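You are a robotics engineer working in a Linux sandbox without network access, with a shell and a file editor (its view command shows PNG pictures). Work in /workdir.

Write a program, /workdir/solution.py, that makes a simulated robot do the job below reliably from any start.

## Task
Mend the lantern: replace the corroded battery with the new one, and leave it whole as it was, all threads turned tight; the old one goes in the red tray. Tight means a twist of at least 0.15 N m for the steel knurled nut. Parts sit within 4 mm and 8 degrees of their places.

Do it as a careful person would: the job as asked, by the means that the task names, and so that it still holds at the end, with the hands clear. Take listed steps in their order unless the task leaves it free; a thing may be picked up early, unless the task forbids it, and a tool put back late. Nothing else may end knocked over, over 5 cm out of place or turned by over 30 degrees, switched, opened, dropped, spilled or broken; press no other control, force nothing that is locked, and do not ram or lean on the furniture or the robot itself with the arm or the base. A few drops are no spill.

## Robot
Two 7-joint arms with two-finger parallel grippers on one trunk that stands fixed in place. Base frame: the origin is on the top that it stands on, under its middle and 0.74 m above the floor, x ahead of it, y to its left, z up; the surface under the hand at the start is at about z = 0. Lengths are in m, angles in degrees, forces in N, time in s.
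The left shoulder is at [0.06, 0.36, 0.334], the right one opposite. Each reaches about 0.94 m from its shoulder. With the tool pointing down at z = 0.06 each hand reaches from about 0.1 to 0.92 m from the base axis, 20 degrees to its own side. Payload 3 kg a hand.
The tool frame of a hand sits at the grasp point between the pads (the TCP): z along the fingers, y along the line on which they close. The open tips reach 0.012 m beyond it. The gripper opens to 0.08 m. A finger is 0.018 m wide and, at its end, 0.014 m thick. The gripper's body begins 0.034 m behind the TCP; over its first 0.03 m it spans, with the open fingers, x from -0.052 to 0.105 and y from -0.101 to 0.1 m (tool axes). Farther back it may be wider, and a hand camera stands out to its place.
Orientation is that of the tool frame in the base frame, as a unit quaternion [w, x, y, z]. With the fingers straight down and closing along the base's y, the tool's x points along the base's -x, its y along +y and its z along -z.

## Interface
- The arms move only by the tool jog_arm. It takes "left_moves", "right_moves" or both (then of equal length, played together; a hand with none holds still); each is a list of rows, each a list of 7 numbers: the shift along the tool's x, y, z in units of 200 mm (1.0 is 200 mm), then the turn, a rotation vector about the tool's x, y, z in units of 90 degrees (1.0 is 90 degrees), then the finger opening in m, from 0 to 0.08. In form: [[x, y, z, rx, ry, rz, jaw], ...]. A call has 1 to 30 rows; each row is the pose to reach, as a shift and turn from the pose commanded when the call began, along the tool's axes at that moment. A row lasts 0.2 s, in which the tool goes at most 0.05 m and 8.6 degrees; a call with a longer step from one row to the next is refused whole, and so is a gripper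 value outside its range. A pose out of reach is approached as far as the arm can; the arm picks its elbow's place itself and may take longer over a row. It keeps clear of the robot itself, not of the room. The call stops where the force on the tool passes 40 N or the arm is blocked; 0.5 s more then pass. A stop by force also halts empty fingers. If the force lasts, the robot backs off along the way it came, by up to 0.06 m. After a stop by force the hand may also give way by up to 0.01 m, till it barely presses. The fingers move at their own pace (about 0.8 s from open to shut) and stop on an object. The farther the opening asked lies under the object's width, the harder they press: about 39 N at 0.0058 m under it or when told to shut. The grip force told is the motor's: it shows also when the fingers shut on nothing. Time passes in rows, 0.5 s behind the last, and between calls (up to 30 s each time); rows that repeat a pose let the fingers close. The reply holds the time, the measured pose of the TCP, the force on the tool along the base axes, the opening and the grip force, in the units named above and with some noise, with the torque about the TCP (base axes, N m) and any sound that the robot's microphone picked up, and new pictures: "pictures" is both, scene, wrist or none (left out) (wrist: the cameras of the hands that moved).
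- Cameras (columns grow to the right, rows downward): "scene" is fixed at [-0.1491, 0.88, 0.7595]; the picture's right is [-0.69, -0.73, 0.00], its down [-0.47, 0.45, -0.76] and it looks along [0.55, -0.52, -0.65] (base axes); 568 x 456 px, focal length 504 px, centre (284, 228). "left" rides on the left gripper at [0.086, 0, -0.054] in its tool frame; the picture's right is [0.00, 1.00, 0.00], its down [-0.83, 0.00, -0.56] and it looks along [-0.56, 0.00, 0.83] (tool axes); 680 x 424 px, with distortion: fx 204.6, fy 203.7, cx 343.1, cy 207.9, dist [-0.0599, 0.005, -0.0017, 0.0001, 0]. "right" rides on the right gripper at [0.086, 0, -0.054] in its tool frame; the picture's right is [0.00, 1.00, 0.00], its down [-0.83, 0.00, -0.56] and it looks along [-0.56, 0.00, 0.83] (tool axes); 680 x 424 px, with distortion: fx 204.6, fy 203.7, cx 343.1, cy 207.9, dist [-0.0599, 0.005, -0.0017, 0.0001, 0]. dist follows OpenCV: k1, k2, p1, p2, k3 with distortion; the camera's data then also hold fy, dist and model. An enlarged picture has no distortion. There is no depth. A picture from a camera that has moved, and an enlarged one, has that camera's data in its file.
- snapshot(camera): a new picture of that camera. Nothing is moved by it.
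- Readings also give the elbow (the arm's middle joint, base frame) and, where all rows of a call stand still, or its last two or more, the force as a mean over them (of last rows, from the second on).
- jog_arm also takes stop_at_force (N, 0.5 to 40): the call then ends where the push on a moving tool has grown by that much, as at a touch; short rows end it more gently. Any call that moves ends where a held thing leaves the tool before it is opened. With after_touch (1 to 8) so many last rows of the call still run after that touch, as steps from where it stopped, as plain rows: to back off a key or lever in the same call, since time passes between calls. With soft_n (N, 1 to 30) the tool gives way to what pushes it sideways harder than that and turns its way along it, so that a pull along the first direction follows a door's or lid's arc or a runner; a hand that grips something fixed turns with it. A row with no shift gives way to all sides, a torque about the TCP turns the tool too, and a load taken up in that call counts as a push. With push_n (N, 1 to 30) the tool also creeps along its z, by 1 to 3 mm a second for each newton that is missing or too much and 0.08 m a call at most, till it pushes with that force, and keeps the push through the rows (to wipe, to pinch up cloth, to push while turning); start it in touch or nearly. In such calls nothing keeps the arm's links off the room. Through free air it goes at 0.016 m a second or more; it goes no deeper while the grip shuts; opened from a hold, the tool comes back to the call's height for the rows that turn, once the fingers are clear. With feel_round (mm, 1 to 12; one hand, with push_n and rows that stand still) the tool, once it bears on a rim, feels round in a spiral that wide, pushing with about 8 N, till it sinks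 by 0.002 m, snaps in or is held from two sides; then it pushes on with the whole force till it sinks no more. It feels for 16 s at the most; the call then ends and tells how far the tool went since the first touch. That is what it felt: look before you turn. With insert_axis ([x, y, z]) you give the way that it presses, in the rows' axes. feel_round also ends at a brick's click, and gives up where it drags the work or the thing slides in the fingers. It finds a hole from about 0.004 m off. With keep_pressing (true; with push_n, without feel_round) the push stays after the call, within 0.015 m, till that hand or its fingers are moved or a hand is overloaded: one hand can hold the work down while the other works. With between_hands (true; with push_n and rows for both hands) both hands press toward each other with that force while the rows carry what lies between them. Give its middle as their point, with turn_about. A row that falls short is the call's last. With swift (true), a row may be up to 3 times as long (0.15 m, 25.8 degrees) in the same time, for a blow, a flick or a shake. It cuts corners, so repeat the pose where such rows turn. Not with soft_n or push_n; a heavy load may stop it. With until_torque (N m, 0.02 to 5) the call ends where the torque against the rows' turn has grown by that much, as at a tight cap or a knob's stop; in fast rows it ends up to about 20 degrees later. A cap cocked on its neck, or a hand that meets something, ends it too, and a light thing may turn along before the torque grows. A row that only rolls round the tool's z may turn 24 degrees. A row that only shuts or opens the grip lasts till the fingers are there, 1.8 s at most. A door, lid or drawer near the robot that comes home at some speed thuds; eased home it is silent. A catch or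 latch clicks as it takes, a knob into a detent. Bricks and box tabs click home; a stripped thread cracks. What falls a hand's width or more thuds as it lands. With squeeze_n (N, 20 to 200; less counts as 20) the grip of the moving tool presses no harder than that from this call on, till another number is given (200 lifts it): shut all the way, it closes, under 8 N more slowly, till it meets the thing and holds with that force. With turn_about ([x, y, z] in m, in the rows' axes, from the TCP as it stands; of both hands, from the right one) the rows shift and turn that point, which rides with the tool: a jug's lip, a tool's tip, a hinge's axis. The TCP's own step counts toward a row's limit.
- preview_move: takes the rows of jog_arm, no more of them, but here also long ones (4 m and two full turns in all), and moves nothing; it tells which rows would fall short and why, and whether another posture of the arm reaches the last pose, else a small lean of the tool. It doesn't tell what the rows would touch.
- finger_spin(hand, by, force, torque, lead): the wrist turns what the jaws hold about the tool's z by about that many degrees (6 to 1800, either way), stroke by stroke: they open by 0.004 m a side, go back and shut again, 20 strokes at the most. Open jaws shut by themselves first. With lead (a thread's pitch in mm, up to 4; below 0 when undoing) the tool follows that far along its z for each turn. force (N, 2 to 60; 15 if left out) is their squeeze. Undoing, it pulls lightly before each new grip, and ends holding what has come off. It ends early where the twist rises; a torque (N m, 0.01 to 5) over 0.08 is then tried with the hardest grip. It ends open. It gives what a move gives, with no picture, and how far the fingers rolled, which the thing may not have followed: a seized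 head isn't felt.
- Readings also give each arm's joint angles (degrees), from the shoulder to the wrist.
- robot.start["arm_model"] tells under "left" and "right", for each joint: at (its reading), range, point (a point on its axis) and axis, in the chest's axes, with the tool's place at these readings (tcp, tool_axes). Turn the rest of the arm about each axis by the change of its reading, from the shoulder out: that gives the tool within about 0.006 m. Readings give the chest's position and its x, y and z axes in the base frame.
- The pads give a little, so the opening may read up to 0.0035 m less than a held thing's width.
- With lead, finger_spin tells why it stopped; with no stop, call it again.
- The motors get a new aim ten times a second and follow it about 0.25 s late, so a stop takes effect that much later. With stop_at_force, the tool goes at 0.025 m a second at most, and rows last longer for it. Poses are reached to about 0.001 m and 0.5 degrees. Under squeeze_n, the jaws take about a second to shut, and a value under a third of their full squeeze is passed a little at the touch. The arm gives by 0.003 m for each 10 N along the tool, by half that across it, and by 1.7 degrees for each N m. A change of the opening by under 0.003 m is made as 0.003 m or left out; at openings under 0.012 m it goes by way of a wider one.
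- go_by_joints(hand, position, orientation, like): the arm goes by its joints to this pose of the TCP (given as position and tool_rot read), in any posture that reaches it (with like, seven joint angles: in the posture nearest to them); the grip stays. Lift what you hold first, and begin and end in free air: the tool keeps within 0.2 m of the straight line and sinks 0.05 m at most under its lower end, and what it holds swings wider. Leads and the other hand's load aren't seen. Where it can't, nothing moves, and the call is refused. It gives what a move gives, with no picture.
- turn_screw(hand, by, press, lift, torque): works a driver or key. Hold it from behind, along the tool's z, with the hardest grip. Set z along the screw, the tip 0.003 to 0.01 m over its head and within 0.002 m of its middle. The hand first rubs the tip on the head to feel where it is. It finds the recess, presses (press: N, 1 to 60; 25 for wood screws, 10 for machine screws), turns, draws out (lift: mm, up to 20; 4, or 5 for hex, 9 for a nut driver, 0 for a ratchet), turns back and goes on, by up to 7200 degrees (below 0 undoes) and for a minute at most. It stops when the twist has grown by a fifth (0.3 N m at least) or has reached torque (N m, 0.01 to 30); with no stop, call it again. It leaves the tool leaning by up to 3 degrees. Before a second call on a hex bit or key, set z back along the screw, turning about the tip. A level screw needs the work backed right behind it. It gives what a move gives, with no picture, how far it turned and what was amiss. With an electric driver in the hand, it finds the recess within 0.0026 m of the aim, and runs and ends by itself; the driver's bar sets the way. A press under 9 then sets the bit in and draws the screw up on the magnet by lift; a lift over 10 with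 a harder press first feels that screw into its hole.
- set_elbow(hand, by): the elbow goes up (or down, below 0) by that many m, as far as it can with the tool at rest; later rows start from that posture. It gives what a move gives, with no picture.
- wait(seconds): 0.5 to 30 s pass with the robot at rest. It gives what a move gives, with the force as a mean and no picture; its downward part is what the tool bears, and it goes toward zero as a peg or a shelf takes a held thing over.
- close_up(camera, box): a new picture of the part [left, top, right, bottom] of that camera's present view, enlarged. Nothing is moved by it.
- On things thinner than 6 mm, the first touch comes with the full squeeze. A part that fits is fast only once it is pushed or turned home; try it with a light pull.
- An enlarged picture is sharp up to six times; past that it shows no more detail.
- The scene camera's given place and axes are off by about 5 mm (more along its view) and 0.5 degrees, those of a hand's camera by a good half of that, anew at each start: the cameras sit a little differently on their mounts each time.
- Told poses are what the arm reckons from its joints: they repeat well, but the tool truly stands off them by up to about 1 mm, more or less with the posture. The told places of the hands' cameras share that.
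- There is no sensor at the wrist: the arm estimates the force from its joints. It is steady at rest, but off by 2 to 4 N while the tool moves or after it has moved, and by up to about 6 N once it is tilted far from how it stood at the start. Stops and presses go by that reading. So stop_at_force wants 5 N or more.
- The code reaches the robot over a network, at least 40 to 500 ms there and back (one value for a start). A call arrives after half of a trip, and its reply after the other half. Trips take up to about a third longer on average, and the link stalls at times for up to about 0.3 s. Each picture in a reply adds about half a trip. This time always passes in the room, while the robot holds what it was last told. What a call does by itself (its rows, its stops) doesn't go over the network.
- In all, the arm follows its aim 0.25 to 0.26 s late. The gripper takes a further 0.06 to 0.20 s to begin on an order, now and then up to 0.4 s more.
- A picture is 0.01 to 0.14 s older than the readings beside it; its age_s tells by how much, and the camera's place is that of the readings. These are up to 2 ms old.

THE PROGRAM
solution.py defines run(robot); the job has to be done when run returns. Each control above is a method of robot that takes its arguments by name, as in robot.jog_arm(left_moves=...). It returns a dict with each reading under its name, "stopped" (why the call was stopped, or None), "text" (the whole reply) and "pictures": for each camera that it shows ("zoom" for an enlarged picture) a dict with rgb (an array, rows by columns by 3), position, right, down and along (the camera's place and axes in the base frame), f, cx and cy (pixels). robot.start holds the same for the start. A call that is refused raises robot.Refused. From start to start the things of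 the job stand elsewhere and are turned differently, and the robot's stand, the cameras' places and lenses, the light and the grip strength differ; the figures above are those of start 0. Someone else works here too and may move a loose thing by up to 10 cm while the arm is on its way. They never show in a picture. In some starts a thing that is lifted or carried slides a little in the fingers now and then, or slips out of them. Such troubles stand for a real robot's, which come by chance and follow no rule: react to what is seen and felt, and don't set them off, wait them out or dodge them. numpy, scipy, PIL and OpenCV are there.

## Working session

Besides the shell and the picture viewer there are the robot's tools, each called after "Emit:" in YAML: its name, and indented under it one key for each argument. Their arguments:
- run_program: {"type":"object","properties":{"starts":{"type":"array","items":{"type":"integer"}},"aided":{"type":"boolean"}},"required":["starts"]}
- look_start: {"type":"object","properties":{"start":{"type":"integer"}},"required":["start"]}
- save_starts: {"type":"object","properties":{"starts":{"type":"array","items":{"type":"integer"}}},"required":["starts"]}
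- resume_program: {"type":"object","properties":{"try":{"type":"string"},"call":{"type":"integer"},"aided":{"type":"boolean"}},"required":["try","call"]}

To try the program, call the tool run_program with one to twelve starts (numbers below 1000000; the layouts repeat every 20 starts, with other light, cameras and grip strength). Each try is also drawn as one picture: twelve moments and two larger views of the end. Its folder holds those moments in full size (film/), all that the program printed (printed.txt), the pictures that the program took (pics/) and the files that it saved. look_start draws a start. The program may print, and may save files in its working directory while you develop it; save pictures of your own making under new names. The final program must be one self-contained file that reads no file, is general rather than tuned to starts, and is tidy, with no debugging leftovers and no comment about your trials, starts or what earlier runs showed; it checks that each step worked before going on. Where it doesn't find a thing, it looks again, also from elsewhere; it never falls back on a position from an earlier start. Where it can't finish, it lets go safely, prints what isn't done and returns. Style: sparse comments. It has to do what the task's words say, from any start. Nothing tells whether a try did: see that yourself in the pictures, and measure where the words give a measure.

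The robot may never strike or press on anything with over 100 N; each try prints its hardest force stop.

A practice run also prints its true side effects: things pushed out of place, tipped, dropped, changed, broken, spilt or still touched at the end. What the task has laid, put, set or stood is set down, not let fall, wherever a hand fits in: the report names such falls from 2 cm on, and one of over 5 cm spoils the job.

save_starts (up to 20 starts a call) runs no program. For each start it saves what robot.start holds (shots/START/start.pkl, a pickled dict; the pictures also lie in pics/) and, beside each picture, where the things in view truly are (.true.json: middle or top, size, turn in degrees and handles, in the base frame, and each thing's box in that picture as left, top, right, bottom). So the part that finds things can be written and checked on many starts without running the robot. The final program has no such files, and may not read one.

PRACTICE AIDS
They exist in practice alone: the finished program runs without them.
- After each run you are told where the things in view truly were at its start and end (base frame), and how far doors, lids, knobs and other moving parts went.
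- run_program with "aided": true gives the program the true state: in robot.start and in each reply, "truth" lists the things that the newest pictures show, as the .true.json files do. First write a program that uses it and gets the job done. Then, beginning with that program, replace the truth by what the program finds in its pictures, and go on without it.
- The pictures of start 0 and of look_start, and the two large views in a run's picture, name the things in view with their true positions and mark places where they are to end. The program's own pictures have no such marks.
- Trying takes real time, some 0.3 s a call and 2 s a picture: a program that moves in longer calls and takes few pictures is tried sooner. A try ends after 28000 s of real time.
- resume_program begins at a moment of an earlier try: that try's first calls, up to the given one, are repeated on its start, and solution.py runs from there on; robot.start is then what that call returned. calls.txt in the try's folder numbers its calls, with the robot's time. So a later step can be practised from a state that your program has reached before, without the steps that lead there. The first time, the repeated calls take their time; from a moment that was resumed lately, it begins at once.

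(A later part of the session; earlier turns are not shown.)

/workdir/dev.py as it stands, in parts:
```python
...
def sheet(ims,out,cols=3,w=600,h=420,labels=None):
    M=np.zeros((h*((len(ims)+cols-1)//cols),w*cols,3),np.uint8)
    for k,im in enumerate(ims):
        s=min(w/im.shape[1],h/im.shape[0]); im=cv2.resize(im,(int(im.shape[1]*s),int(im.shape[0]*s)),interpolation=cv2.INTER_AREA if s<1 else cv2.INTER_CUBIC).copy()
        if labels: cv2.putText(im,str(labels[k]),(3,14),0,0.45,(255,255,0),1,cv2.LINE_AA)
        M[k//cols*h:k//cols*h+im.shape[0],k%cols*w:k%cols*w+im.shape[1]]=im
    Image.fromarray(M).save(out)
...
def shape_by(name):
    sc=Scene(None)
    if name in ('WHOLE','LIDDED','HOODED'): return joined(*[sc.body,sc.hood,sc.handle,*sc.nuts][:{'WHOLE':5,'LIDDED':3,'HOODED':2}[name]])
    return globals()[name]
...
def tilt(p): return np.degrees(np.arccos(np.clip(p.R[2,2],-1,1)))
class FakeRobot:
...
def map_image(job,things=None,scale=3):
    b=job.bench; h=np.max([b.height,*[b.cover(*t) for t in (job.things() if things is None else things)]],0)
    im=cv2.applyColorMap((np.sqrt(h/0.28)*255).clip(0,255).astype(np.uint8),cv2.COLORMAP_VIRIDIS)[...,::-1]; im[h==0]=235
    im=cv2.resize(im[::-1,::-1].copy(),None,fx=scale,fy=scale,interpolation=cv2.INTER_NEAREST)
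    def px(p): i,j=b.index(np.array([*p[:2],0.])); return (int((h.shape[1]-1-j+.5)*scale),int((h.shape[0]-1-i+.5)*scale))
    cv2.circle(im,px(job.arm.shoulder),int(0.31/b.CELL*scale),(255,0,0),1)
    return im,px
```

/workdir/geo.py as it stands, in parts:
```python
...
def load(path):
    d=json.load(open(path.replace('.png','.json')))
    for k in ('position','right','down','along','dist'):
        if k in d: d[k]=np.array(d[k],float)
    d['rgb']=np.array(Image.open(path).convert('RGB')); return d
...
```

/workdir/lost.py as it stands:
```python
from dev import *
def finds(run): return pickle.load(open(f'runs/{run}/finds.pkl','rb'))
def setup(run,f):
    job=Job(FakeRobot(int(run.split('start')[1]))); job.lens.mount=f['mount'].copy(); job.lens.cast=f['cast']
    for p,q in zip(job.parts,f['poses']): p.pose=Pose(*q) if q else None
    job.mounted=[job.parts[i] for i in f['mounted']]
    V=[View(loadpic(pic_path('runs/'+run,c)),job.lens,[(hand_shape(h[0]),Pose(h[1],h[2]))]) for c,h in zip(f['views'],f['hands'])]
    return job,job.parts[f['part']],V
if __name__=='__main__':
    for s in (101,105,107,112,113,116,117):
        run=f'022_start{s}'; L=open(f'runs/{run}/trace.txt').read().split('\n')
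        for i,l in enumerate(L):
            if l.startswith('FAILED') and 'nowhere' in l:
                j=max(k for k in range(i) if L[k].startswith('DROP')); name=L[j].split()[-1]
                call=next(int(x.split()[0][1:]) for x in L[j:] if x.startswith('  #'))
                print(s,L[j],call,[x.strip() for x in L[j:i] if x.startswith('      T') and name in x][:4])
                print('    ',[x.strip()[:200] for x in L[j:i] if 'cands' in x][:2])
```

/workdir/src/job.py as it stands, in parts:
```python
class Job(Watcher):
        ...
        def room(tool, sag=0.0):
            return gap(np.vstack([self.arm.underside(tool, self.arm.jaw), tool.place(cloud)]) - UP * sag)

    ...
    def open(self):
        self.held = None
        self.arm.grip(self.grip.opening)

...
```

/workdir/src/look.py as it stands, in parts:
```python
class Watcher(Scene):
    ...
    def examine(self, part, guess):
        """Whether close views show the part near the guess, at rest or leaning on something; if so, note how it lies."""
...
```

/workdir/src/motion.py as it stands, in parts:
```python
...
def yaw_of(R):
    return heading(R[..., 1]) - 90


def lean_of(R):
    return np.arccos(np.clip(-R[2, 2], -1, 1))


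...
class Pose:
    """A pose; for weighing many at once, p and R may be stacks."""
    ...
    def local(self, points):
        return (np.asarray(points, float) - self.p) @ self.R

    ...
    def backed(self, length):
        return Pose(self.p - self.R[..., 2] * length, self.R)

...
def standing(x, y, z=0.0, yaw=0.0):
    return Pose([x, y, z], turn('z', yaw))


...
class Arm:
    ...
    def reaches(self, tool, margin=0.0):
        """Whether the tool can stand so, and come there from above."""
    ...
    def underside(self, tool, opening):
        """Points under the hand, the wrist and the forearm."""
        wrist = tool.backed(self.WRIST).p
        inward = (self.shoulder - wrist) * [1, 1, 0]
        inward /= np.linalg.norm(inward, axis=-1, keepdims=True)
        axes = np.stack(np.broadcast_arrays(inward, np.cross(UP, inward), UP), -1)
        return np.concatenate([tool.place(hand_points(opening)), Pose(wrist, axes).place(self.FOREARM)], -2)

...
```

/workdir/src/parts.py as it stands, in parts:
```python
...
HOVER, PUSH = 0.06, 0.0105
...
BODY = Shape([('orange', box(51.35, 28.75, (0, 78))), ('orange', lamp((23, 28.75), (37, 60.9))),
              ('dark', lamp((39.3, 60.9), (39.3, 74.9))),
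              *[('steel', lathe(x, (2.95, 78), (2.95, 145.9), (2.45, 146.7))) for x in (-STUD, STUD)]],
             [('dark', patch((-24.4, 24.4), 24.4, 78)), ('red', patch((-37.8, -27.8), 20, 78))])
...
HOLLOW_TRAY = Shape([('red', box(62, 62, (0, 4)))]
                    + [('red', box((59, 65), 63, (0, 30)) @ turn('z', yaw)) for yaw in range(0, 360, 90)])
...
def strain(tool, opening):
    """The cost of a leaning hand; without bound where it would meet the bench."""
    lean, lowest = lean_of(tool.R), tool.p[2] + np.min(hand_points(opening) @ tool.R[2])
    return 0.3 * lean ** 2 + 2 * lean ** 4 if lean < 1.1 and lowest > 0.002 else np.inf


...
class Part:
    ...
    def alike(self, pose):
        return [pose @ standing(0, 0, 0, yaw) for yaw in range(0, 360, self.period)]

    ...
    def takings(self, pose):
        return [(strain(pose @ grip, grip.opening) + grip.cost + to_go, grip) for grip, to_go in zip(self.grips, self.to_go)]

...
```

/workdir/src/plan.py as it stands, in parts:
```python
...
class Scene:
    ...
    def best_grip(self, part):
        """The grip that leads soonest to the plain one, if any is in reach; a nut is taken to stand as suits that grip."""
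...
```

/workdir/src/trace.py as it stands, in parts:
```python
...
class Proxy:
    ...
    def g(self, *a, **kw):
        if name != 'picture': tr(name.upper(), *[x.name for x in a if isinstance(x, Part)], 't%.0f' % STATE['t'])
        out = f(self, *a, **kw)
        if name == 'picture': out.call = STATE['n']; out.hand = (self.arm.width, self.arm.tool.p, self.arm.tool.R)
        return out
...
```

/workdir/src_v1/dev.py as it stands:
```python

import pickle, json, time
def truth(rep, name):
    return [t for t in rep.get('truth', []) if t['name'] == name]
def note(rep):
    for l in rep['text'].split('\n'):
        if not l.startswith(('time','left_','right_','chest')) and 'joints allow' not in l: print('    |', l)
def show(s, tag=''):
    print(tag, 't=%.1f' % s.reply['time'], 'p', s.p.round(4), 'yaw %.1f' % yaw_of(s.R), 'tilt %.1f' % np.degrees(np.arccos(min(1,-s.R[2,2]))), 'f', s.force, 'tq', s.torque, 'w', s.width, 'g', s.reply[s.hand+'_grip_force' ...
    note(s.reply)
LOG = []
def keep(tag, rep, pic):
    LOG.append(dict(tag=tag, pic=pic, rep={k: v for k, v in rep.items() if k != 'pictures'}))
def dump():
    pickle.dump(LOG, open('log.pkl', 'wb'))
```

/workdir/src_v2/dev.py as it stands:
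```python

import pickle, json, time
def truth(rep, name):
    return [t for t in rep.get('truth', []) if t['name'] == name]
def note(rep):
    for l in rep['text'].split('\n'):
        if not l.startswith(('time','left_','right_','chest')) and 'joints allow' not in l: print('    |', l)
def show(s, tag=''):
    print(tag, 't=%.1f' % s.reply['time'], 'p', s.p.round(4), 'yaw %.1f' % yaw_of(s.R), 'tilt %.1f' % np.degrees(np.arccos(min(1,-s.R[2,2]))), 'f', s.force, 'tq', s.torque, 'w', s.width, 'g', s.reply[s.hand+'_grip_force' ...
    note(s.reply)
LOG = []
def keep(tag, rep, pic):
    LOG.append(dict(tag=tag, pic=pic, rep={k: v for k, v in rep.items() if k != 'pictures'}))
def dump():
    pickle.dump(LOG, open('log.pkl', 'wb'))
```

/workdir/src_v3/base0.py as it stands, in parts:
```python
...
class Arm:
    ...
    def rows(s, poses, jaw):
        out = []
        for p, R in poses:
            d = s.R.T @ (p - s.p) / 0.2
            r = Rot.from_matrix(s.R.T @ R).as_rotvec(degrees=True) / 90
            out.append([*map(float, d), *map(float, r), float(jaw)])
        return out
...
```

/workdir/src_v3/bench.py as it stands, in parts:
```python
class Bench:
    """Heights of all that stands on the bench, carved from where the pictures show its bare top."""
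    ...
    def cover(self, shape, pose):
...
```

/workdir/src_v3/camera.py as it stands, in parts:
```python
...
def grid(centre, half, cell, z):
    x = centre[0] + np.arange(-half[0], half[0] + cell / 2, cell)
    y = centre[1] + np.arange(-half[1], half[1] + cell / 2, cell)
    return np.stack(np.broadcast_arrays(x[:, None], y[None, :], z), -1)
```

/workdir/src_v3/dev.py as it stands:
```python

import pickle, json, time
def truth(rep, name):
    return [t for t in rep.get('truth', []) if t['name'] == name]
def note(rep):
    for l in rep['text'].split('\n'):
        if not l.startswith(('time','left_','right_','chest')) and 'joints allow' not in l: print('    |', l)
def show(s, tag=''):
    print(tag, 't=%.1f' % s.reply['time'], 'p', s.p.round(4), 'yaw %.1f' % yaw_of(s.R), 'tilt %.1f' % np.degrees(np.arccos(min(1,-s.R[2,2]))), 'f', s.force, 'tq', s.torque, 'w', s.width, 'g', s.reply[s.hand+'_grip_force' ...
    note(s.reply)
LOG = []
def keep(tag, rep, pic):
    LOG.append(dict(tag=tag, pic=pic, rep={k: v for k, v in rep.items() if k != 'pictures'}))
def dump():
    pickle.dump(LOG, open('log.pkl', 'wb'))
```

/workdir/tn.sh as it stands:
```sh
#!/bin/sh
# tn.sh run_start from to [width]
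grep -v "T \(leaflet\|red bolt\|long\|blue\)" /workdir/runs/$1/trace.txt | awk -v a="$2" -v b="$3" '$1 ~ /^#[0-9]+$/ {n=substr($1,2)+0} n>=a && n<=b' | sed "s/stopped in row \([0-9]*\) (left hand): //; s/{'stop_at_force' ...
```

```bash
cd /workdir && ./tn.sh 027_start132 300 392 230 | grep -v "close_up\|  fit\|T \(orange\|red\|lantern\|steel\)" | cut -c1-250 | head -120; ./tn.sh 027_start137 186 192 200;  ./tn.sh 027_start137 430 438 200
```

```text
  #300 t731 jog1  [0.346, 0.2132, 0.1439] yaw -41.0 tilt 0.3 f [-1.6, 1.2, 1.2] w 0.0591 q [-29 -33  69]  
  #301 t734 jog12 sf7 [0.3459, 0.2131, 0.0998] yaw -41.0 tilt 0.3 f [-1.0, 0.4, 2.1] w 0.0591 q [-43 -19  84]  
  #302 t736 jog2  [0.3459, 0.2132, 0.0998] yaw -41.0 tilt 0.3 f [-1.2, 0.2, 2.1] w 0.0468 q [-43 -19  84]  
  #304 t738 jog4  [0.3456, 0.2129, 0.1195] yaw -41.0 tilt 0.3 f [-1.6, 0.3, -3.7] w 0.0468 q [-34 -25  76]  
PUT_ON new battery t738
DROP new battery row 1 of 9 [0.3457 0.2129 0.0974]
  #305 t740 jog3  [0.3463, 0.2132, 0.2359] yaw -41.0 tilt 0.3 f [-0.3, 0.6, -0.1] w 0.0549 q [-21 -50  53]  
  #306 t741 jog2  [0.3463, 0.2132, 0.2358] yaw -41.0 tilt 0.3 f [-0.2, 0.6, 0.0] w 0.0 q [-21 -50  53]  
!! Trouble slip
RECOVER t741
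FREE_HAND t741
  #307 t742 jog1  [0.3463, 0.2131, 0.2358] yaw -41.0 tilt 0.3 f [-0.3, 0.6, 0.0] w 0.0 q [-21 -50  53]  
  #308 t743 jog2  [0.3463, 0.2131, 0.2358] yaw -41.0 tilt 0.3 f [-0.2, 0.6, 0.0] w 0.0081 q [-21 -50  53]  
  #309 t745 jog5  [0.3467, 0.2128, 0.276] yaw -41.0 tilt 0.3 f [-0.8, -0.5, 1.6] w 0.0081 q [-20 -53  47]  
FIND new battery t745
  #310 t750 jog22  [0.4129, 0.1932, 0.3296] yaw 162.8 tilt 0.1 f [-2.5, -0.2, 1.2] w 0.0081 q [  5 -29  19]  
  #312 t754 jog17  [0.3479, 0.2765, 0.3299] yaw -76.7 tilt 0.1 f [-0.8, -0.6, 0.7] w 0.0081 q [-19 -54  31]  
      T new battery (0.399, 0.263, 0.04, -41.0, 73)
  #314 t758 jog16  [0.2947, 0.1656, 0.3301] yaw 43.2 tilt 0.0 f [-0.4, -0.2, 1.5] w 0.0081 q [-31 -82  52]  
    cands new battery half 0.13 4.0s [0.16 0.34 r2 [398  70  23]] [0.13 0.29 r1 [398  88  23]] [0.12 0.27 r2 [431 269  23]] [0.11 0.27 r1 [428 274  23]]
EXAMINE new battery t758
  #316 t769 jog30  [0.4432, 0.0463, 0.3302] yaw 173.0 tilt 0.0 f [-0.8, 0.4, 0.8] w 0.0081 q [-18 -15  54]  
  #317 t770 jog3  [0.4585, 0.0342, 0.3301] yaw 149.3 tilt 0.1 f [-1.9, 0.6, 1.5] w 0.0081 q [-15  -9  52]  
  #319 t775 jog17  [0.3987, 0.1396, 0.3297] yaw -90.3 tilt 0.2 f [-0.7, 0.3, -0.5] w 0.0081 q [-26 -43  52]  
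  #321 t779 jog16  [0.337, 0.035, 0.3297] yaw 29.4 tilt 0.2 f [-2.0, 0.7, 0.6] w 0.0081 q [-33 -66  64]  
    cands new battery half 0.025 1.9s [0.11 0.23 r2 [397  54  23]] [0.11 0.23 r1 [399  47  23]] [0.10 0.20 r1 [397  47  23]] [0.09 0.18 r1 [397  52  23]]
EXAMINE new battery t779
  #323 t786 jog1  [0.3372, 0.0353, 0.3297] yaw 29.3 tilt 0.2 f [-2.2, 0.7, 0.5] w 0.0081 q [-33 -66  64]  
  #324 t788 go_0 {'hand': 'left', 'position': [0.3914, 0.5462, 0.4052], 'orientation': [0.0, -0.001, 1.0, 0.0], 'like': [-24.0, -32.4, -4.5, 139.2, -2.5, 73.2, -26.9]} [0.3914, 0.5465, 0.4055] yaw -0.0 tilt 0.2 f [-0.5, 0.7, 1.8] 
  #325 t794 jog24  [0.5008, 0.2645, 0.3291] yaw 176.1 tilt 0.4 f [-1.8, -0.1, 1.7] w 0.0081 q [ 24 -16 -11]  
  #327 t798 jog17  [0.4001, 0.332, 0.3292] yaw -63.6 tilt 0.3 f [-0.6, 0.5, 1.2] w 0.0081 q [  0 -38   5]  
  #329 t802 jog16  [0.3925, 0.2114, 0.3291] yaw 56.6 tilt 0.2 f [-1.3, 0.4, 0.7] w 0.0081 q [-19 -42  39]  
    cands new battery half 0.025 2.5s [0.12 0.21 r1 [406 255  23]] [0.11 0.24 r2 [404 256  23]] [0.10 0.22 r2 [429 283  23]] [0.08 0.18 r3 [449 239  52]]
REFIT new battery t802
PICK_UP new battery t802
SET_RIGHT new battery t802
    grip 414 [  0. -15.  92.] w 0.047 lean 47 effort 0.13 togo 4.6 0.1s
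LIFT new battery t802
  #331 t816 jog26  [0.3443, 0.1905, 0.1357] yaw -131.2 tilt 47.3 f [-0.2, 0.7, 2.9] w 0.0594 q [-14  -5  64]  
  #332 t819 jog2 sf15 [0.3435, 0.1914, 0.082] yaw -131.0 tilt 47.2 f [-1.7, 0.7, 2.0] w 0.0594 q [-12  18  59]  
  #334 t820 jog1  [0.3491, 0.2001, 0.0719] yaw -131.0 tilt 47.2 f [-1.3, -0.4, 3.2] w 0.0594 q [-12  20  56]  
  #335 t824 jog12 sf7 [0.3682, 0.2269, 0.0415] yaw -131.0 tilt 47.2 f [-0.4, -0.1, 1.5] w 0.0594 q [-12  27  49]  
  #336 t825 jog2  [0.3685, 0.2274, 0.0415] yaw -131.1 tilt 47.2 f [-0.4, 0.5, 1.7] w 0.0471 q [-12  27  49]  
  #337 t827 jog4  [0.3683, 0.2277, 0.0615] yaw -131.2 tilt 46.7 f [-0.4, 0.7, -3.4] w 0.0471 q [-15  21  52]  
PARK t827
    parking [0.3301 0.1849 0.    ] rest 0 tip 10 lean 50 effort 0.00 0.4s
SET_DOWN t827
  #338 t834 jog28  [0.3312, 0.1859, 0.2116] yaw 49.8 tilt 50.0 f [-0.8, -0.3, -3.4] w 0.0471 q [-13 -63  84]  
  #339 t837 jog2 sf15 [0.3309, 0.1865, 0.1368] yaw 49.8 tilt 50.0 f [-0.1, -0.3, -3.5] w 0.0471 q [-23 -58 101]  
  #340 t841 jog18 sf6 [0.3317, 0.1866, 0.0992] yaw 49.8 tilt 50.0 f [-0.9, 0.8, -1.3] w 0.0471 q [-30 -58 110] STOP touch 
  #341 t843 jog2  [0.3313, 0.1861, 0.0992] yaw 49.7 tilt 50.0 f [-0.8, 0.8, 2.7] w 0.0591 q [-30 -58 110]  
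  #342 t844 jog3  [0.3011, 0.1514, 0.1379] yaw 49.9 tilt 49.9 f [0.5, 0.0, 1.8] w 0.0591 q [-18 -59 100]  
      T new battery (0.385, 0.246, 0.033, 138.0, 103)
!! Trouble the new battery is not where it was
RECOVER t844
FREE_HAND t844
  #344 t845 jog1  [0.3014, 0.1513, 0.1376] yaw 50.4 tilt 50.0 f [0.0, 0.4, 2.3] w 0.0591 q [-18 -59 100]  
  #345 t846 jog2  [0.3014, 0.1513, 0.1376] yaw 50.4 tilt 50.0 f [-0.1, 0.6, 2.3] w 0.0669 q [-18 -59 100]  
  #346 t848 jog5  [0.2812, 0.128, 0.1637] yaw 50.3 tilt 50.0 f [-0.5, 1.1, 2.2] w 0.0669 q [-12 -60  95]  
FIND new battery t848
  #347 t850 jog5  [0.2812, 0.1275, 0.3292] yaw 50.2 tilt 49.9 f [-0.9, 0.3, 1.1] w 0.0669 q [ -2 -68  67]  
  #348 t853 go_0 {'hand': 'left', 'position': [0.3914, 0.5462, 0.4052], 'orientation': [0.0, -0.001, 1.0, 0.0], 'like': [-24.0, -32.4, -4.5, 139.2, -2.5, 73.2, -26.9]} [0.3911, 0.5461, 0.4049] yaw -0.0 tilt 0.3 f [-1.4, 0.2, 1.1] 
  #349 t860 jog27  [0.3955, 0.1584, 0.3292] yaw 157.2 tilt 0.5 f [-1.1, 1.3, 1.6] w 0.0669 q [ 38 -27  -7]  
  #351 t864 jog16  [0.3386, 0.2476, 0.3298] yaw -82.6 tilt 0.3 f [-1.9, 1.4, 1.2] w 0.0669 q [ 10 -47  11]  
  #353 t868 jog16  [0.2741, 0.1424, 0.3295] yaw 37.2 tilt 0.4 f [-2.6, 0.5, 2.2] w 0.0669 q [ -7 -64  44]  
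    cands new battery half 0.13 5.5s [0.21 0.38 r1 [398  51  23]] [0.18 0.37 r1 [398  56  23]] [0.18 0.40 r2 [398  56  23]] [0.12 0.28 r1 [430 279  23]]
EXAMINE new battery t868
  #355 t880 jog30  [0.4396, 0.0239, 0.3302] yaw 170.6 tilt 0.3 f [-2.1, 0.2, 0.4] w 0.0669 q [17 -7 24]  
  #356 t882 jog3  [0.4579, 0.0132, 0.3294] yaw 147.4 tilt 0.3 f [-2.0, 0.2, 1.6] w 0.0669 q [18 -3 23]  
  #358 t886 jog17  [0.4009, 0.1199, 0.3295] yaw -92.1 tilt 0.2 f [-0.7, 0.0, 1.1] w 0.0669 q [  4 -26  28]  
  #360 t890 jog16  [0.3364, 0.0179, 0.3301] yaw 27.5 tilt 0.2 f [-1.1, 0.9, 1.1] w 0.0669 q [-14 -37  58]  
    cands new battery half 0.025 2.2s [0.11 0.21 r2 [397  52  23]] [0.10 0.24 r2 [397  56  23]] [0.10 0.20 r1 [397  52  23]] [0.08 0.16 r2 [403  40  23]]
EXAMINE new battery t890
  #362 t903 jog28  [0.4994, 0.2767, 0.3297] yaw 177.5 tilt 0.5 f [-1.4, -0.9, 0.1] w 0.0669 q [  4 -17   6]  
  #364 t907 jog17  [0.3966, 0.3415, 0.3293] yaw -62.0 tilt 0.1 f [-1.2, 0.4, 1.8] w 0.0669 q [-19 -41  20]  
  #366 t912 jog16  [0.392, 0.2199, 0.3301] yaw 57.9 tilt 0.3 f [-3.5, 0.2, 2.2] w 0.0669 q [-36 -55  50]  
    cands new battery half 0.025 2.1s [0.17 0.34 r1 [403 270  23]] [0.09 0.22 r2 [413 267  23]] [0.08 0.21 r1 [430 277  23]] [0.08 0.19 r2 [430 277  23]]
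REFIT new battery t912
PICK_UP new battery t912
SET_RIGHT new battery t912
    grip 601 [-8.  0. 88.] w 0.047 lean 43 effort 0.16 togo 4.6 0.1s
LIFT new battery t912
  #368 t924 jog26  [0.3349, 0.1884, 0.1304] yaw -131.5 tilt 42.6 f [-0.5, 0.7, 1.0] w 0.0591 q [-27 -35  86]  
  #369 t926 jog2 sf15 [0.3344, 0.1882, 0.0781] yaw -131.3 tilt 42.6 f [-0.1, -0.4, 2.9] w 0.0591 q [-45 -37 106]  
  #371 t928 jog1  [0.3411, 0.1967, 0.0663] yaw -131.9 tilt 42.7 f [-1.7, -0.2, 2.1] w 0.0591 q [-50 -39 110]  
  #372 t931 jog12 sf7 [0.3622, 0.2194, 0.0336] yaw -131.8 tilt 42.6 f [-2.0, 1.1, 3.3] w 0.0591 q [-63 -46 119]  
  #373 t933 jog2  [0.362, 0.2192, 0.0335] yaw -131.8 tilt 42.6 f [-2.0, 0.9, 3.3] w 0.0471 q [-63 -46 119]  
  #374 t934 jog4  [0.3617, 0.2193, 0.0534] yaw -131.9 tilt 42.1 f [-0.3, 0.1, -2.1] w 0.0471 q [-59 -42 114]  
PARK t934
    parking [0.3451 0.2149 0.    ] rest 0 tip 10 lean 50 effort 0.00 0.3s
SET_DOWN t934
  #375 t941 jog26  [0.3483, 0.2211, 0.1317] yaw 60.1 tilt 50.2 f [-2.1, 0.9, -2.2] w 0.0471 q [-31 -62 103]  
  #376 t942 jog1 sf15 [0.3483, 0.2216, 0.1317] yaw 60.0 tilt 50.1 f [-2.3, 1.0, -2.1] w 0.0471 q [-31 -62 103]  
  #377 t946 jog18 sf6 [0.3496, 0.2209, 0.092] yaw 60.0 tilt 50.1 f [-0.3, 0.7, -1.4] w 0.0471 q [-30 -80 114] STOP touch 
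  #378 t948 jog2  [0.3496, 0.2209, 0.0919] yaw 60.0 tilt 50.1 f [-0.4, 0.9, 2.0] w 0.0591 q [-30 -80 114]  
  #379 t949 jog4  [0.3376, 0.2009, 0.112] yaw 60.0 tilt 50.1 f [-1.2, 1.0, 1.2] w 0.0591 q [-26 -80 109]  left hand out of reach, approached as far as the arm can: row 3 (row 3: the arm would meet the robot's body; short by 0.014 
!! Trouble the arm fell short
RECOVER t949
FREE_HAND t949
  #380 t950 jog1  [0.3377, 0.2009, 0.112] yaw 60.1 tilt 50.0 f [-1.2, 1.0, 1.3] w 0.0591 q [-26 -80 109]  
  #381 t951 jog2  [0.3377, 0.2009, 0.112] yaw 60.1 tilt 50.0 f [-1.2, 1.1, 1.2] w 0.0669 q [-26 -80 109]  
  #382 t952 jog5  [0.3303, 0.1897, 0.1223] yaw 60.0 tilt 50.1 f [-0.7, 0.6, 2.7] w 0.0669 q [-25 -75 106]  left hand out of reach, approached as far as the arm can: row 3 (row 3: the arm would meet the robot's body; short by 0.007
!! Trouble the arm fell short
REFIT new battery t952
PICK_UP new battery t952
SET_RIGHT new battery t952
    grip 0 [  0.   0. 100.] w 0.047 lean 0 effort 0.00 togo 0.0 0.1s
LIFT new battery t952
  #383 t955 jog10  [0.3461, 0.2147, 0.1624] yaw 60.2 tilt 0.4 f [-2.8, -0.1, 1.9] w 0.0591 q [-32 -46  72]  
  #384 t956 jog1 sf15 [0.3457, 0.2148, 0.1599] yaw 60.1 tilt 0.3 f [-2.7, -0.2, 1.3] w 0.0591 q [-33 -45  72]  
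      T new battery (0.347, 0.214, 0.053, -30.0, 0)
!! Trouble the new battery stands turned
RECOVER t956
FREE_HAND t956
  #386 t958 jog1  [0.3458, 0.2148, 0.16] yaw 60.0 tilt 0.3 f [-2.8, -0.2, 1.3] w 0.0591 q [-33 -45  72]  
  #387 t959 jog2  [0.3457, 0.2148, 0.1599] yaw 60.0 tilt 0.3 f [-2.9, -0.2, 1.2] w 0.0669 q [-33 -45  72]  
  #388 t960 jog4  [0.3457, 0.2146, 0.2001] yaw 60.0 tilt 0.3 f [-1.7, -0.1, 0.7] w 0.0669 q [-28 -51  63]  
REFIT new battery t960
PICK_UP new battery t960
SET_RIGHT new battery t960
  #186 t450 jog1  [0.3684, 0.4408, 0.1628] yaw -71.2 tilt 0.1 f [1.5, -2.3, 1.4] w 0.07 q [-34 -22  24]  
  #187 t453 jog12 sf7 [0.3687, 0.441, 0.1181] yaw -71.2 tilt 0.2 f [1.9, -1.7, 1.4] w 0.07 q [-36 -11  26]  
  #188 t455 jog2  [0.3687, 0.4409, 0.1182] yaw -71.2 tilt 0.2 f [1.8, -1.9, 1.6] w 0.0577 q [-36 -11  26]  
  #189 snapshot 
      T lantern hood (0.369, 0.441, 0.102, -71.0, 0)
    parking [0.3449 0.185  0.    ] rest 0 tip 0 lean 0 effort 0.00 1.6s
  #190 t459 jog15  [0.3685, 0.4408, 0.1736] yaw -71.2 tilt 0.1 f [1.8, -1.7, 0.0] w 0.0294 q [-34 -25  24] STOP the held thing left the tool; 
!! Trouble the held thing left the tool; the commanded pose is now the measured one
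RECOVER t459
FREE_HAND t459
  #191 t460 jog1  [0.3685, 0.4409, 0.1736] yaw -71.2 tilt 0.1 f [2.1, -2.3, 0.2] w 0.0 q [-34 -25  24]  
  #192 t462 jog2  [0.3686, 0.4409, 0.1735] yaw -71.2 tilt 0.1 f [2.1, -1.9, 0.1] w 0.0081 q [-34 -24  24]  
  #430 t1046 jog1 sf15 [0.4031, 0.5747, 0.1597] yaw -160.2 tilt 0.4 f [0.0, -1.3, 0.1] w 0.0591 q [-28  -6  -5]  
  #431 close_up [226, 125, 450, 265]
    fit BATTERY see [0.4023 0.5745 0.    ] yaw -159.9 tilt 0.0 moved [-0.7 -0.6  0. ] 0.3 share 0.99 
  #432 t1048 jog1  [0.4028, 0.5746, 0.1445] yaw -159.8 tilt 0.2 f [2.1, -0.3, 0.0] w 0.0591 q [-28  -3  -5]  
  #433 t1051 jog12 sf7 [0.4027, 0.5748, 0.0988] yaw -159.8 tilt 0.2 f [1.8, -1.7, 1.1] w 0.0591 q [-27   5  -4]  
  #434 t1052 jog2  [0.4026, 0.5748, 0.099] yaw -159.8 tilt 0.3 f [1.6, -2.3, 1.2] w 0.0468 q [-27   5  -4]  
  #435 close_up [174, 148, 500, 351]
    fit BATTERY sight [ 0.4023  0.5748 -0.    ] yaw -159.9 tilt 0.3 moved [0.7 0.5 0.5] -0.1 share 0.99 
  #436 t1054 jog4  [0.4025, 0.5749, 0.1195] yaw -159.8 tilt 0.2 f [2.0, -0.8, -0.1] w 0.0143 q [-27   2  -5] STOP the held thing left the tool;  
!! Trouble the held thing left the tool; the commanded pose is now the measured one
RECOVER t1054
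FREE_HAND t1054
  #437 t1055 jog1  [0.4024, 0.5748, 0.1194] yaw -159.8 tilt 0.2 f [2.0, -0.7, -0.2] w 0.0 q [-27   2  -5]  
  #438 t1056 jog2  [0.4024, 0.5749, 0.1194] yaw -159.8 tilt 0.2 f [2.1, -0.7, -0.2] w 0.0081 q [-27   2  -5]  
```

```bash
cd /workdir && ./tn.sh 027_start132 228 250 170 | grep -v "close_up\|T \(orange\|red\|lantern\|steel\)" | head -50; cat > reach.py <<'EOF'
from lost import *
def scene_of(run,i=-1):
    f=finds(run)[i]; job,part,V=setup(run,f)
    b=Bench.__new__(Bench); b.cells=grid(job.arm.shoulder[:2] + [0.3, 0.0], (0.36, 0.55), b.CELL, 0.0); b.height=pickle.load(open(f'runs/{run}/height.pkl','rb')); job.bench=b
    job.look_round=lambda *a:V
    job.examine(part,standing(*f['centre'][:2])@part.rests[0]); return job,part
def analyse(job,part):
    gap=job.room(part); rows=[]
    for pose in (part.alike(part.pose) if part in job.nuts else [part.pose]):
      for cost,grip in part.takings(pose):
        tool=pose@grip
        if strain(tool,grip.opening)==np.inf: continue
        pts=job.arm.underside(tool,grip.opening); g=gap(pts[:,None]); gh=gap(job.arm.underside(tool.backed(HOVER),grip.opening))
        rows.append((min(g.min(),gh),g.min(),bool(job.arm.reaches(tool,0.004)),bool(job.arm.reaches(tool.backed(HOVER),0.004)),cost,np.degrees(lean_of(tool.R)),yaw_of(tool.R),tool.local(pts[g.argmin()]),pts[g.argmin()],(g<0.003).sum()))
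    print(len(rows),'reachable',sum(r[2] and r[3] for r in rows))
    for name,R in (('reach',[r for r in rows if r[2] and r[3]]),('noreach',[r for r in rows if not(r[2] and r[3])])):
        for r in sorted(R,key=lambda r:(-r[0],r[-1]))[:4]: print('  ',name,'gap %.3f %.3f'%r[:2],r[2:4],'cost %.1f lean %.0f yaw %.0f'%r[4:7],r[7].round(3),r[8].round(3),r[9])
if __name__=='__main__':
    ims=[]
    for run,i in (('027_start132',8),('027_start133',-1),('027_start135',-1),('027_start137',-1)):
        if i>0: i=[k for k,f in enumerate(finds(run)) if f['part']==2][-1]
        job,part=scene_of(run,i); print(run,part.name,part.middle,tilt(part.pose)); analyse(job,part)
        im,px=map_image(job); cv2.circle(im,px(part.middle),4,(255,0,0),-1); ims.append(im)
    sheet(ims,'v/m.png',2,663,435)
EOF
python3 reach.py
```

```text
  #228 t569 jog30  [0.2116, 0.6898, 0.33] yaw -82.7 tilt 0.4 f [-1.8, 0.1, 1.5] w 0.0081 q [-78 -34  11]  
  #229 t570 jog3  [0.2102, 0.6962, 0.3301] yaw -106.1 tilt 0.2 f [-0.5, -1.4, 0.9] w 0.0081 q [-73 -32   7]  
  #231 t575 jog17  [0.1337, 0.651, 0.3301] yaw 14.4 tilt 0.3 f [-1.7, -0.4, 1.6] w 0.0081 q [-101  -51   23]  
  #233 t579 jog16  [0.2513, 0.5913, 0.3301] yaw 133.9 tilt 0.1 f [-0.6, 0.2, 0.8] w 0.0081 q [-114  -76   49]  
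    cands contact bridge half 0.025 3.5s [0.79 0.86 r3 [191 629   6]] [0.48 0.58 r3 [199 631   6]] [0.47 0.58 r3 [182 626   6]] [0.24 0.70 r0 [191 629   6]]
REMOVE contact bridge t579
    grip none
DISCARD corroded battery t579
TAKE_OFF corroded battery t579
  #235 t589 jog28  [0.3717, 0.4169, 0.1752] yaw -77.1 tilt 0.3 f [-1.6, -0.5, 0.5] w 0.0591 q [-61 -41  62]  
  #236 t590 jog1 sf15 [0.3717, 0.4168, 0.1655] yaw -76.8 tilt 0.3 f [-1.6, -0.5, 0.8] w 0.0591 q [-62 -38  64]  
    fit BODY fit_lantern [ 0.3717  0.4176 -0.    ] yaw -76.9 tilt 0.0 moved [-0.2  0.1  0. ] 0.1 share 0.84 
    fit BATTERY see [0.3719 0.4172 0.005 ] yaw -75.8 tilt 0.0 moved [ 0.2 -0.3  0. ] 1.1 share 0.84 
  #238 t592 jog1  [0.3721, 0.4168, 0.1494] yaw -75.8 tilt 0.0 f [-0.2, -0.1, 0.8] w 0.0591 q [-64 -35  67]  
  #239 t595 jog12 sf7 [0.3724, 0.417, 0.1049] yaw -75.9 tilt 0.0 f [-0.8, 0.9, 1.3] w 0.0591 q [-77 -22  81]  
  #240 t596 jog2  [0.3723, 0.4171, 0.1049] yaw -75.9 tilt 0.0 f [-0.7, 0.9, 1.5] w 0.0468 q [-77 -22  81]  
  #241 snapshot 
  #242 t603 jog27  [0.3718, 0.4171, 0.2623] yaw -75.9 tilt 0.0 f [-0.3, -0.3, -3.1] w 0.0468 q [-58 -53  49]  
SET_DOWN t603
  #243 t605 jog6  [0.2957, 0.5765, 0.2747] yaw -75.2 tilt 0.2 f [-1.4, -1.2, -4.1] w 0.0468 q [-76 -45  34]  
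  #244 t611 jog4 sf15 [0.2959, 0.5759, 0.1438] yaw -74.7 tilt 0.1 f [-0.9, -0.2, -3.4] w 0.0468 q [-79 -21  45]  
    fit TRAY see [0.2952 0.5772 0.    ] yaw 23.3 tilt 0.0 moved [-0.7  0.7  0. ] 0.5 share 0.55 
  #246 t616 jog18 sf6 [0.2963, 0.5763, 0.1038] yaw -74.8 tilt 0.1 f [-1.5, 0.3, -3.4] w 0.0468 q [-86  -9  50] STOP touch 
  #247 t617 jog2  [0.2962, 0.5763, 0.1039] yaw -74.8 tilt 0.1 f [-1.4, -0.3, 1.0] w 0.0588 q [-86  -9  50]  
  #248 t618 jog4  [0.2954, 0.5758, 0.1635] yaw -74.8 tilt 0.1 f [-0.7, -0.7, 0.4] w 0.0588 q [-76 -26  41]  
      T corroded battery (0.296, 0.577, 0.057, -75.0, 0)
    fit BATTERY see [0.2963 0.5764 0.004 ] yaw -74.9 tilt 0.0 moved [ 0.4 -0.2  0. ] 0.1 share 0.97 
REFIT new battery t618
PICK_UP new battery t618
SET_RIGHT new battery t618
    grip 684 [-1.  0. 84.] w 0.047 lean 10 effort 0.00 togo 3.0 1.1s
LIFT new battery t618
  #250 t623 jog11  [0.3304, 0.2141, 0.182] yaw -83.8 tilt 10.3 f [-1.8, 1.0, 0.8] w 0.0588 q [-28 -52  70]  
027_start132 contact bridge [0.191  0.6286 0.006 ] 179.99999852122068
40 reachable 10
   reach gap -0.002 -0.002 (True, True) cost 13.1 lean 20 yaw 17 [-0.009 -0.042 -0.01 ] [0.217 0.593 0.026] 2
   reach gap -0.002 -0.002 (True, True) cost 12.8 lean 10 yaw 17 [-0.009 -0.024 -0.01 ] [0.209 0.609 0.024] 3
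   reach gap -0.002 -0.002 (True, True) cost 12.9 lean 10 yaw 17 [-0.009 -0.03   0.012] [0.208 0.603 0.006] 3
   reach gap -0.002 -0.002 (True, True) cost 13.4 lean 30 yaw 17 [-0.009 -0.042 -0.01 ] [0.219 0.594 0.023] 3
   noreach gap -0.002 -0.002 (False, False) cost 12.8 lean 10 yaw 17 [ 0.096 -0.153 -0.214] [0.074 0.432 0.21 ] 1
   noreach gap -0.002 -0.002 (False, False) cost 12.8 lean 10 yaw -163 [-0.096  0.153 -0.214] [0.074 0.432 0.21 ] 1
   noreach gap -0.002 -0.002 (False, False) cost 13.0 lean 10 yaw 17 [ 0.095 -0.153 -0.214] [0.074 0.432 0.214] 1
   noreach gap -0.002 -0.002 (False, False) cost 13.0 lean 10 yaw -163 [-0.095  0.153 -0.214] [0.074 0.432 0.214] 1
027_start133 new battery [0.494  0.5556 0.0235] 89.99999999999999
124 reachable 51
   reach gap -0.002 -0.002 (True, True) cost 7.8 lean 10 yaw -7 [-0.009  0.029  0.012] [0.468 0.588 0.032] 4
   reach gap -0.002 -0.002 (True, True) cost 7.9 lean 10 yaw -7 [-0.009  0.029  0.012] [0.468 0.588 0.036] 4
   reach gap -0.002 -0.002 (True, True) cost 6.3 lean 20 yaw -7 [-0.009  0.029  0.012] [0.469 0.588 0.034] 4
   reach gap -0.002 -0.002 (True, True) cost 6.4 lean 20 yaw -7 [-0.009  0.029  0.012] [0.468 0.588 0.038] 4
   noreach gap -0.002 -0.002 (False, False) cost 6.3 lean 20 yaw -187 [ 0.009 -0.044  0.012] [0.471 0.602 0.034] 4
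   noreach gap -0.002 -0.002 (False, False) cost 6.4 lean 20 yaw -187 [ 0.009 -0.044  0.012] [0.469 0.602 0.038] 4
   noreach gap -0.002 -0.002 (False, False) cost 5.2 lean 30 yaw -187 [ 0.009 -0.043  0.012] [0.469 0.602 0.039] 4
   noreach gap -0.002 -0.002 (False, False) cost 5.0 lean 30 yaw -187 [-0.009 -0.044  0.012] [0.458 0.604 0.024] 5
027_start135 corroded battery [0.2508 0.464  0.0235] 89.99999999999999
124 reachable 36
   reach gap -0.002 -0.002 (True, True) cost 8.4 lean 30 yaw -153 [ 0.009 -0.044  0.012] [0.275 0.526 0.03 ] 7
   reach gap -0.002 -0.002 (True, True) cost 8.4 lean 30 yaw 27 [-0.009  0.044  0.012] [0.275 0.526 0.03 ] 7
   reach gap -0.002 -0.002 (True, True) cost 8.3 lean 30 yaw -153 [ 0.009  0.062 -0.035] [0.307 0.424 0.071] 8
   reach gap -0.002 -0.002 (True, True) cost 8.3 lean 30 yaw 27 [-0.027 -0.103 -0.035] [0.34  0.394 0.062] 8
   noreach gap -0.002 -0.002 (False, True) cost 7.8 lean 20 yaw -153 [ 0.009  0.062 -0.035] [0.301 0.42  0.072] 5
   noreach gap -0.002 -0.002 (False, True) cost 7.8 lean 20 yaw 27 [-0.027 -0.103 -0.035] [0.335 0.391 0.066] 5
   noreach gap -0.002 -0.002 (False, True) cost 8.0 lean 20 yaw -153 [ 0.009  0.062 -0.035] [0.302 0.421 0.076] 5
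   noreach gap -0.002 -0.002 (False, True) cost 8.0 lean 20 yaw 27 [-0.027 -0.103 -0.035] [0.336 0.392 0.07 ] 5
027_start137 new battery [0.5276 0.4979 0.0477] 128.28254155718193
256 reachable 105
   reach gap -0.002 -0.002 (True, True) cost inf lean 28 yaw -13 [-0.009  0.029  0.012] [0.537 0.526 0.062] 21
   reach gap -0.002 -0.002 (True, True) cost inf lean 28 yaw -13 [-0.009  0.029  0.012] [0.538 0.526 0.058] 24
   reach gap -0.002 -0.002 (True, True) cost inf lean 28 yaw -13 [-0.009  0.03   0.012] [0.54  0.525 0.055] 27
   reach gap -0.002 -0.002 (True, True) cost inf lean 18 yaw -13 [-0.009  0.029  0.012] [0.537 0.526 0.06 ] 28
   noreach gap -0.002 -0.002 (False, True) cost inf lean 38 yaw -13 [-0.009  0.03   0.012] [0.536 0.526 0.064] 11
   noreach gap -0.002 -0.002 (False, False) cost 8.8 lean 58 yaw -13 [-0.009  0.029  0.012] [0.535 0.526 0.067] 12
   noreach gap -0.002 -0.002 (False, False) cost inf lean 48 yaw -13 [-0.009  0.029  0.012] [0.536 0.526 0.065] 12
   noreach gap -0.002 -0.002 (False, False) cost inf lean 48 yaw -193 [-0.009  0.03   0.012] [0.511 0.471 0.051] 12
```

View /workdir/v/m.png

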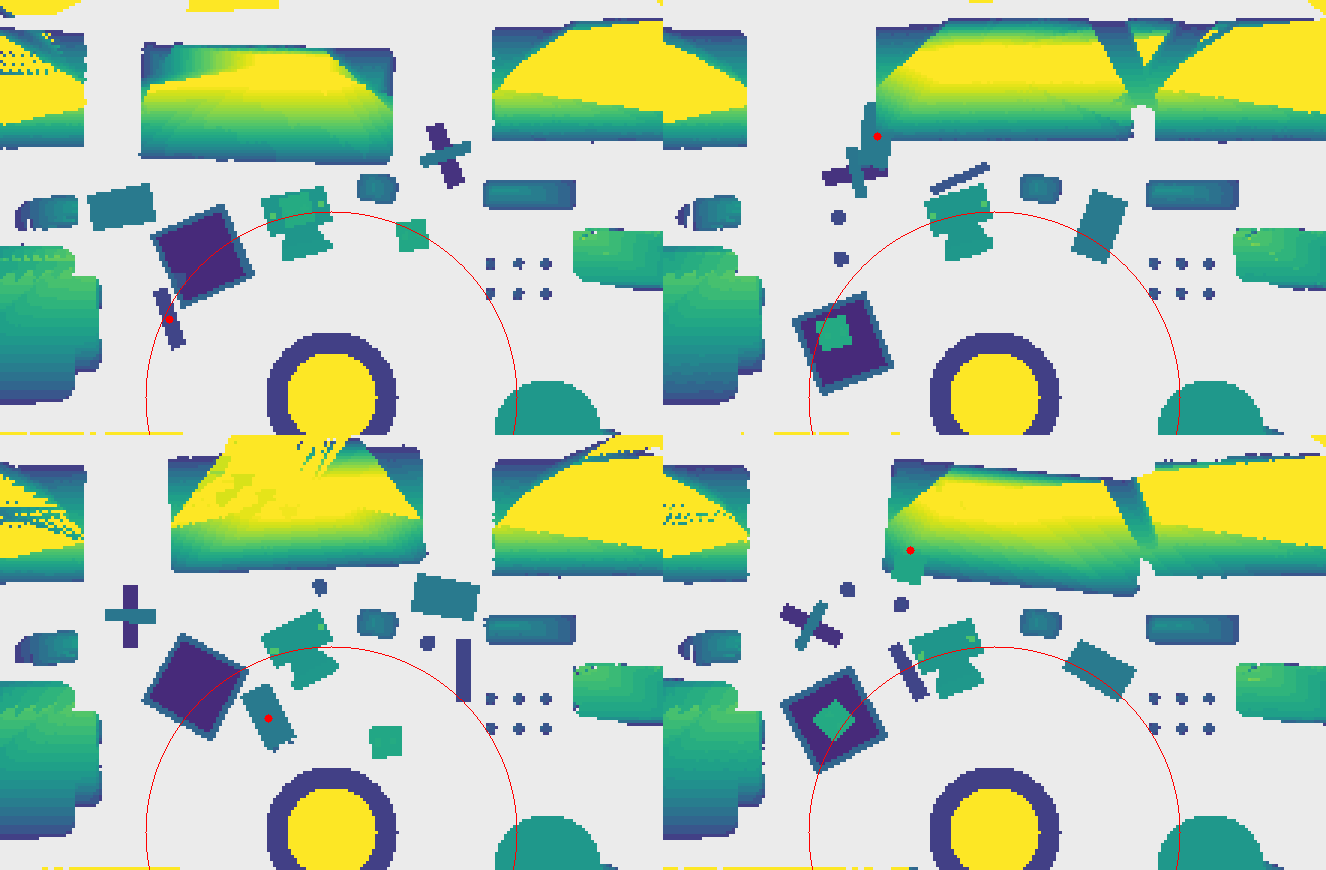

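```bash
cd /workdir && cat mc.py; cat > mc2.py <<'EOF'
from lost import *
import sys
def scene(run):
    """stripped lantern at its work place, parked parts as at the last find/fit of the run"""
    k=int(run.split('start')[1]); job=Job(FakeRobot(k))
    b=Bench.__new__(Bench); b.cells=grid(job.arm.shoulder[:2] + [0.3, 0.0], (0.36, 0.55), b.CELL, 0.0); b.height=pickle.load(open(f'runs/{run}/height.pkl','rb')); job.bench=b
    return job
def states(run):
    F=pickle.load(open(f'runs/{run}/fits.pkl','rb')); out={}
    names={'NUT':[5,6],'HANDLE':[4],'HOOD':[3],'BRIDGE':[2],'BATTERY':[1,7],'TRAY':[8]}
    for f in F:
        if f['by']=='see_hold' and f['shape'] not in out: out[f['shape']]=f
    return out
def sample(runs,n,seed=0):
    rng=np.random.default_rng(seed); S=[]
    for run in runs:
        job=scene(run)
        for name,f in states(run).items():
            others=[(shape_by(s) if s!='OTHER' else HOLLOW_TRAY,Pose(p,R)) for s,p,R in f['others']]
            body=[p for s,p in others if s is BODY][0]
            part={'NUT':job.nuts[0],'HANDLE':job.handle,'HOOD':job.hood,'BRIDGE':job.bridge,'BATTERY':job.new}[name]
            h=np.max([job.bench.height,*[job.bench.cover(*t) for t in others]],0); got=0
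            while got<n:
                r=rng.integers(len(part.rests)); pose=standing(*(body.p[:2]+rng.normal(0,0.1,2)),0,rng.uniform(0,360))@part.rests[r]
                if np.any((job.bench.cover(part.shape,pose)>0)&(h>0)): continue
                S.append((run,name,pose.p,pose.R,[(s,p,R) for s,p,R in f['others']])); got+=1
    return S
def evaluate(S,cls=Job):
    job=None; res={}
    job=scene(S[0][0]); last=None; ok=[]
    for run,name,p,R,others in S:
        if run!=last: job.bench.height=pickle.load(open(f'runs/{run}/height.pkl','rb')); last=run
        part={'NUT':job.nuts[0],'HANDLE':job.handle,'HOOD':job.hood,'BRIDGE':job.bridge,'BATTERY':job.new}[name]
        th=[(shape_by(s) if s!='OTHER' else HOLLOW_TRAY,Pose(p_,R_)) for s,p_,R_ in others]
        job.things=lambda *w: th; part.pose=Pose(p,R)
        g=job.best_grip(part); res.setdefault(name,[]).append(g is not None); ok.append(g is not None)
    print({k:round(np.mean(v),2) for k,v in res.items()},round(np.mean(ok),3),flush=True); return ok
if __name__=='__main__':
    S=sample([f'024_start{k}' for k in range(120,132)],5); pickle.dump(S,open('S.pkl','wb')); print(len(S))
    t=time.time(); evaluate(S); print(time.time()-t)
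EOF
timeout 570 python3 mc2.py
```

```text
from dev import *
import collections
def world(run):
    job=Job(FakeRobot(int(run.split('start')[1]))); F=pickle.load(open(f'runs/{run}/finds.pkl','rb')); f=F[3]
    for p,q in zip(job.parts,f['poses']): p.pose=Pose(*q) if q else None
    b=job.bench=Bench.__new__(Bench); b.cells=grid(job.arm.shoulder[:2]+[0.3,0.0],(0.36,0.55),b.CELL,0.0); b.height=pickle.load(open(f'runs/{run}/height.pkl','rb'))
    for p in job.mounted: p.pose=job.body.pose@p.seat
    return job
def chain(job,part,log):
    for _ in range(7):
        g=job.best_grip(part)
        if g is part.grip and part.stands: return True
        if not g:
            try: tool,shift=job.way_out(part)
            except Trouble: log.append('STUCK'); return False
            log.append('drag'); part.pose=Pose(shift)@part.pose; continue
        try: rel,rest=job.parking(part,g,g.opening)
        except Trouble: log.append('NOPARK'); return False
        part.pose=rest; log.append('r%d'%int(np.argmax([r.R[2]@rest.R[2] for r in part.rests])))
    log.append('LOOP')
if __name__=='__main__':
  rng=np.random.default_rng(0)
  for run in sys.argv[1:]:
    job=world(run); print(run,job.body.pose.p)
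    for part in (*job.nuts,job.handle,job.hood,job.bridge,job.old,job.new):
        if part is job.old: job.mounted.remove(part); part.pose=job.tray.pose.raised(0.004); continue
        if part in job.mounted:
            job.mounted.remove(part); rel,part.pose=job.parking(part,part.grip,part.grip.opening)
        home=part.pose; out=[]; t=time.time()
        for k,rest in enumerate(part.rests):
            if k==0: continue
            part.pose=standing(*home.p[:2],0,rng.uniform(0,360))@rest; log=[f'r{k}']; chain(job,part,log); out.append('>'.join(log))
        part.pose=home; print('  ',part.name,*out,'%.0fs'%(time.time()-t))
```

```bash
cd /workdir; timeout 60 python3 -c "
from mc2 import *
for k in range(120,132):
    for name,f in states(f'024_start{k}').items(): print(k,name,[(s,p.round(2)[:2]) for s,p,R in f['others']][:2],len(f['others']))
" | head -20
```

```text
120 BATTERY [('BODY', array([0.37, 0.42])), ('BATTERY', array([0.31, 0.6 ]))] 8
120 BRIDGE [('BODY', array([0.37, 0.42])), ('BATTERY', array([0.31, 0.6 ]))] 8
120 HOOD [('BODY', array([0.37, 0.42])), ('BATTERY', array([0.31, 0.6 ]))] 8
120 HANDLE [('BODY', array([0.37, 0.42])), ('BATTERY', array([0.31, 0.6 ]))] 8
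120 NUT [('BODY', array([0.37, 0.42])), ('BATTERY', array([0.31, 0.6 ]))] 8
121 BATTERY [('BODY', array([0.35, 0.5 ])), ('BATTERY', array([0.24, 0.64]))] 8
121 BRIDGE [('BODY', array([0.35, 0.5 ])), ('BATTERY', array([0.24, 0.64]))] 8
121 HOOD [('BODY', array([0.35, 0.5 ])), ('BATTERY', array([0.24, 0.64]))] 8
121 HANDLE [('BODY', array([0.35, 0.5 ])), ('BATTERY', array([0.24, 0.64]))] 8
121 NUT [('BODY', array([0.35, 0.5 ])), ('BATTERY', array([0.24, 0.64]))] 8
122 BATTERY [('BODY', array([0.38, 0.43])), ('BATTERY', array([0.24, 0.59]))] 8
122 BRIDGE [('BODY', array([0.38, 0.43])), ('BATTERY', array([0.24, 0.59]))] 8
122 HOOD [('BODY', array([0.38, 0.43])), ('BATTERY', array([0.24, 0.59]))] 8
122 HANDLE [('BODY', array([0.38, 0.43])), ('BATTERY', array([0.24, 0.59]))] 8
122 NUT [('BODY', array([0.38, 0.43])), ('BATTERY', array([0.24, 0.59]))] 8
123 BATTERY [('BODY', array([0.37, 0.43])), ('BATTERY', array([0.22, 0.6 ]))] 8
123 BRIDGE [('BODY', array([0.37, 0.43])), ('BATTERY', array([0.22, 0.6 ]))] 8
123 HOOD [('BODY', array([0.37, 0.43])), ('BATTERY', array([0.22, 0.6 ]))] 8
123 HANDLE [('BODY', array([0.37, 0.43])), ('BATTERY', array([0.22, 0.6 ]))] 8
123 NUT [('BODY', array([0.37, 0.43])), ('BATTERY', array([0.22, 0.6 ]))] 8
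```

```bash
cd /workdir && ls -la S.pkl; timeout 100 python3 -u -c "
from mc2 import *
import faulthandler; faulthandler.dump_traceback_later(60)
t=time.time(); S=sample(['024_start120'],3); print(len(S),time.time()-t); evaluate(S); print(time.time()-t)
"
```

```text
-rw-r--r-- 1 agent agent 133301 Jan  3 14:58 S.pkl
15 35.542768239974976Timeout (0:01:00)!
Thread 0x00007f7523ced780 (most recent call first):
  File "<string>", line 21 in turn
  File "<string>", line 87 in pinches
  File "<string>", line 105 in __init__
  File "__init__", line ??? in __init__
  <invalid frame>
```

```bash
cd /workdir && sed -i 's/shape_by(s)/globals()[s]/g' mc2.py && timeout 500 python3 -u -c "
from mc2 import *
S=pickle.load(open('S.pkl','rb')); print(len(S)); t=time.time(); Job(FakeRobot(0)); print(time.time()-t); evaluate(S); print(time.time()-t)
"
```

```text
300
0.9180829524993896
{'BATTERY': np.float64(0.78), 'BRIDGE': np.float64(0.33), 'HOOD': np.float64(0.68), 'HANDLE': np.float64(0.42), 'NUT': np.float64(0.18)} 0.48
70.21165466308594
```

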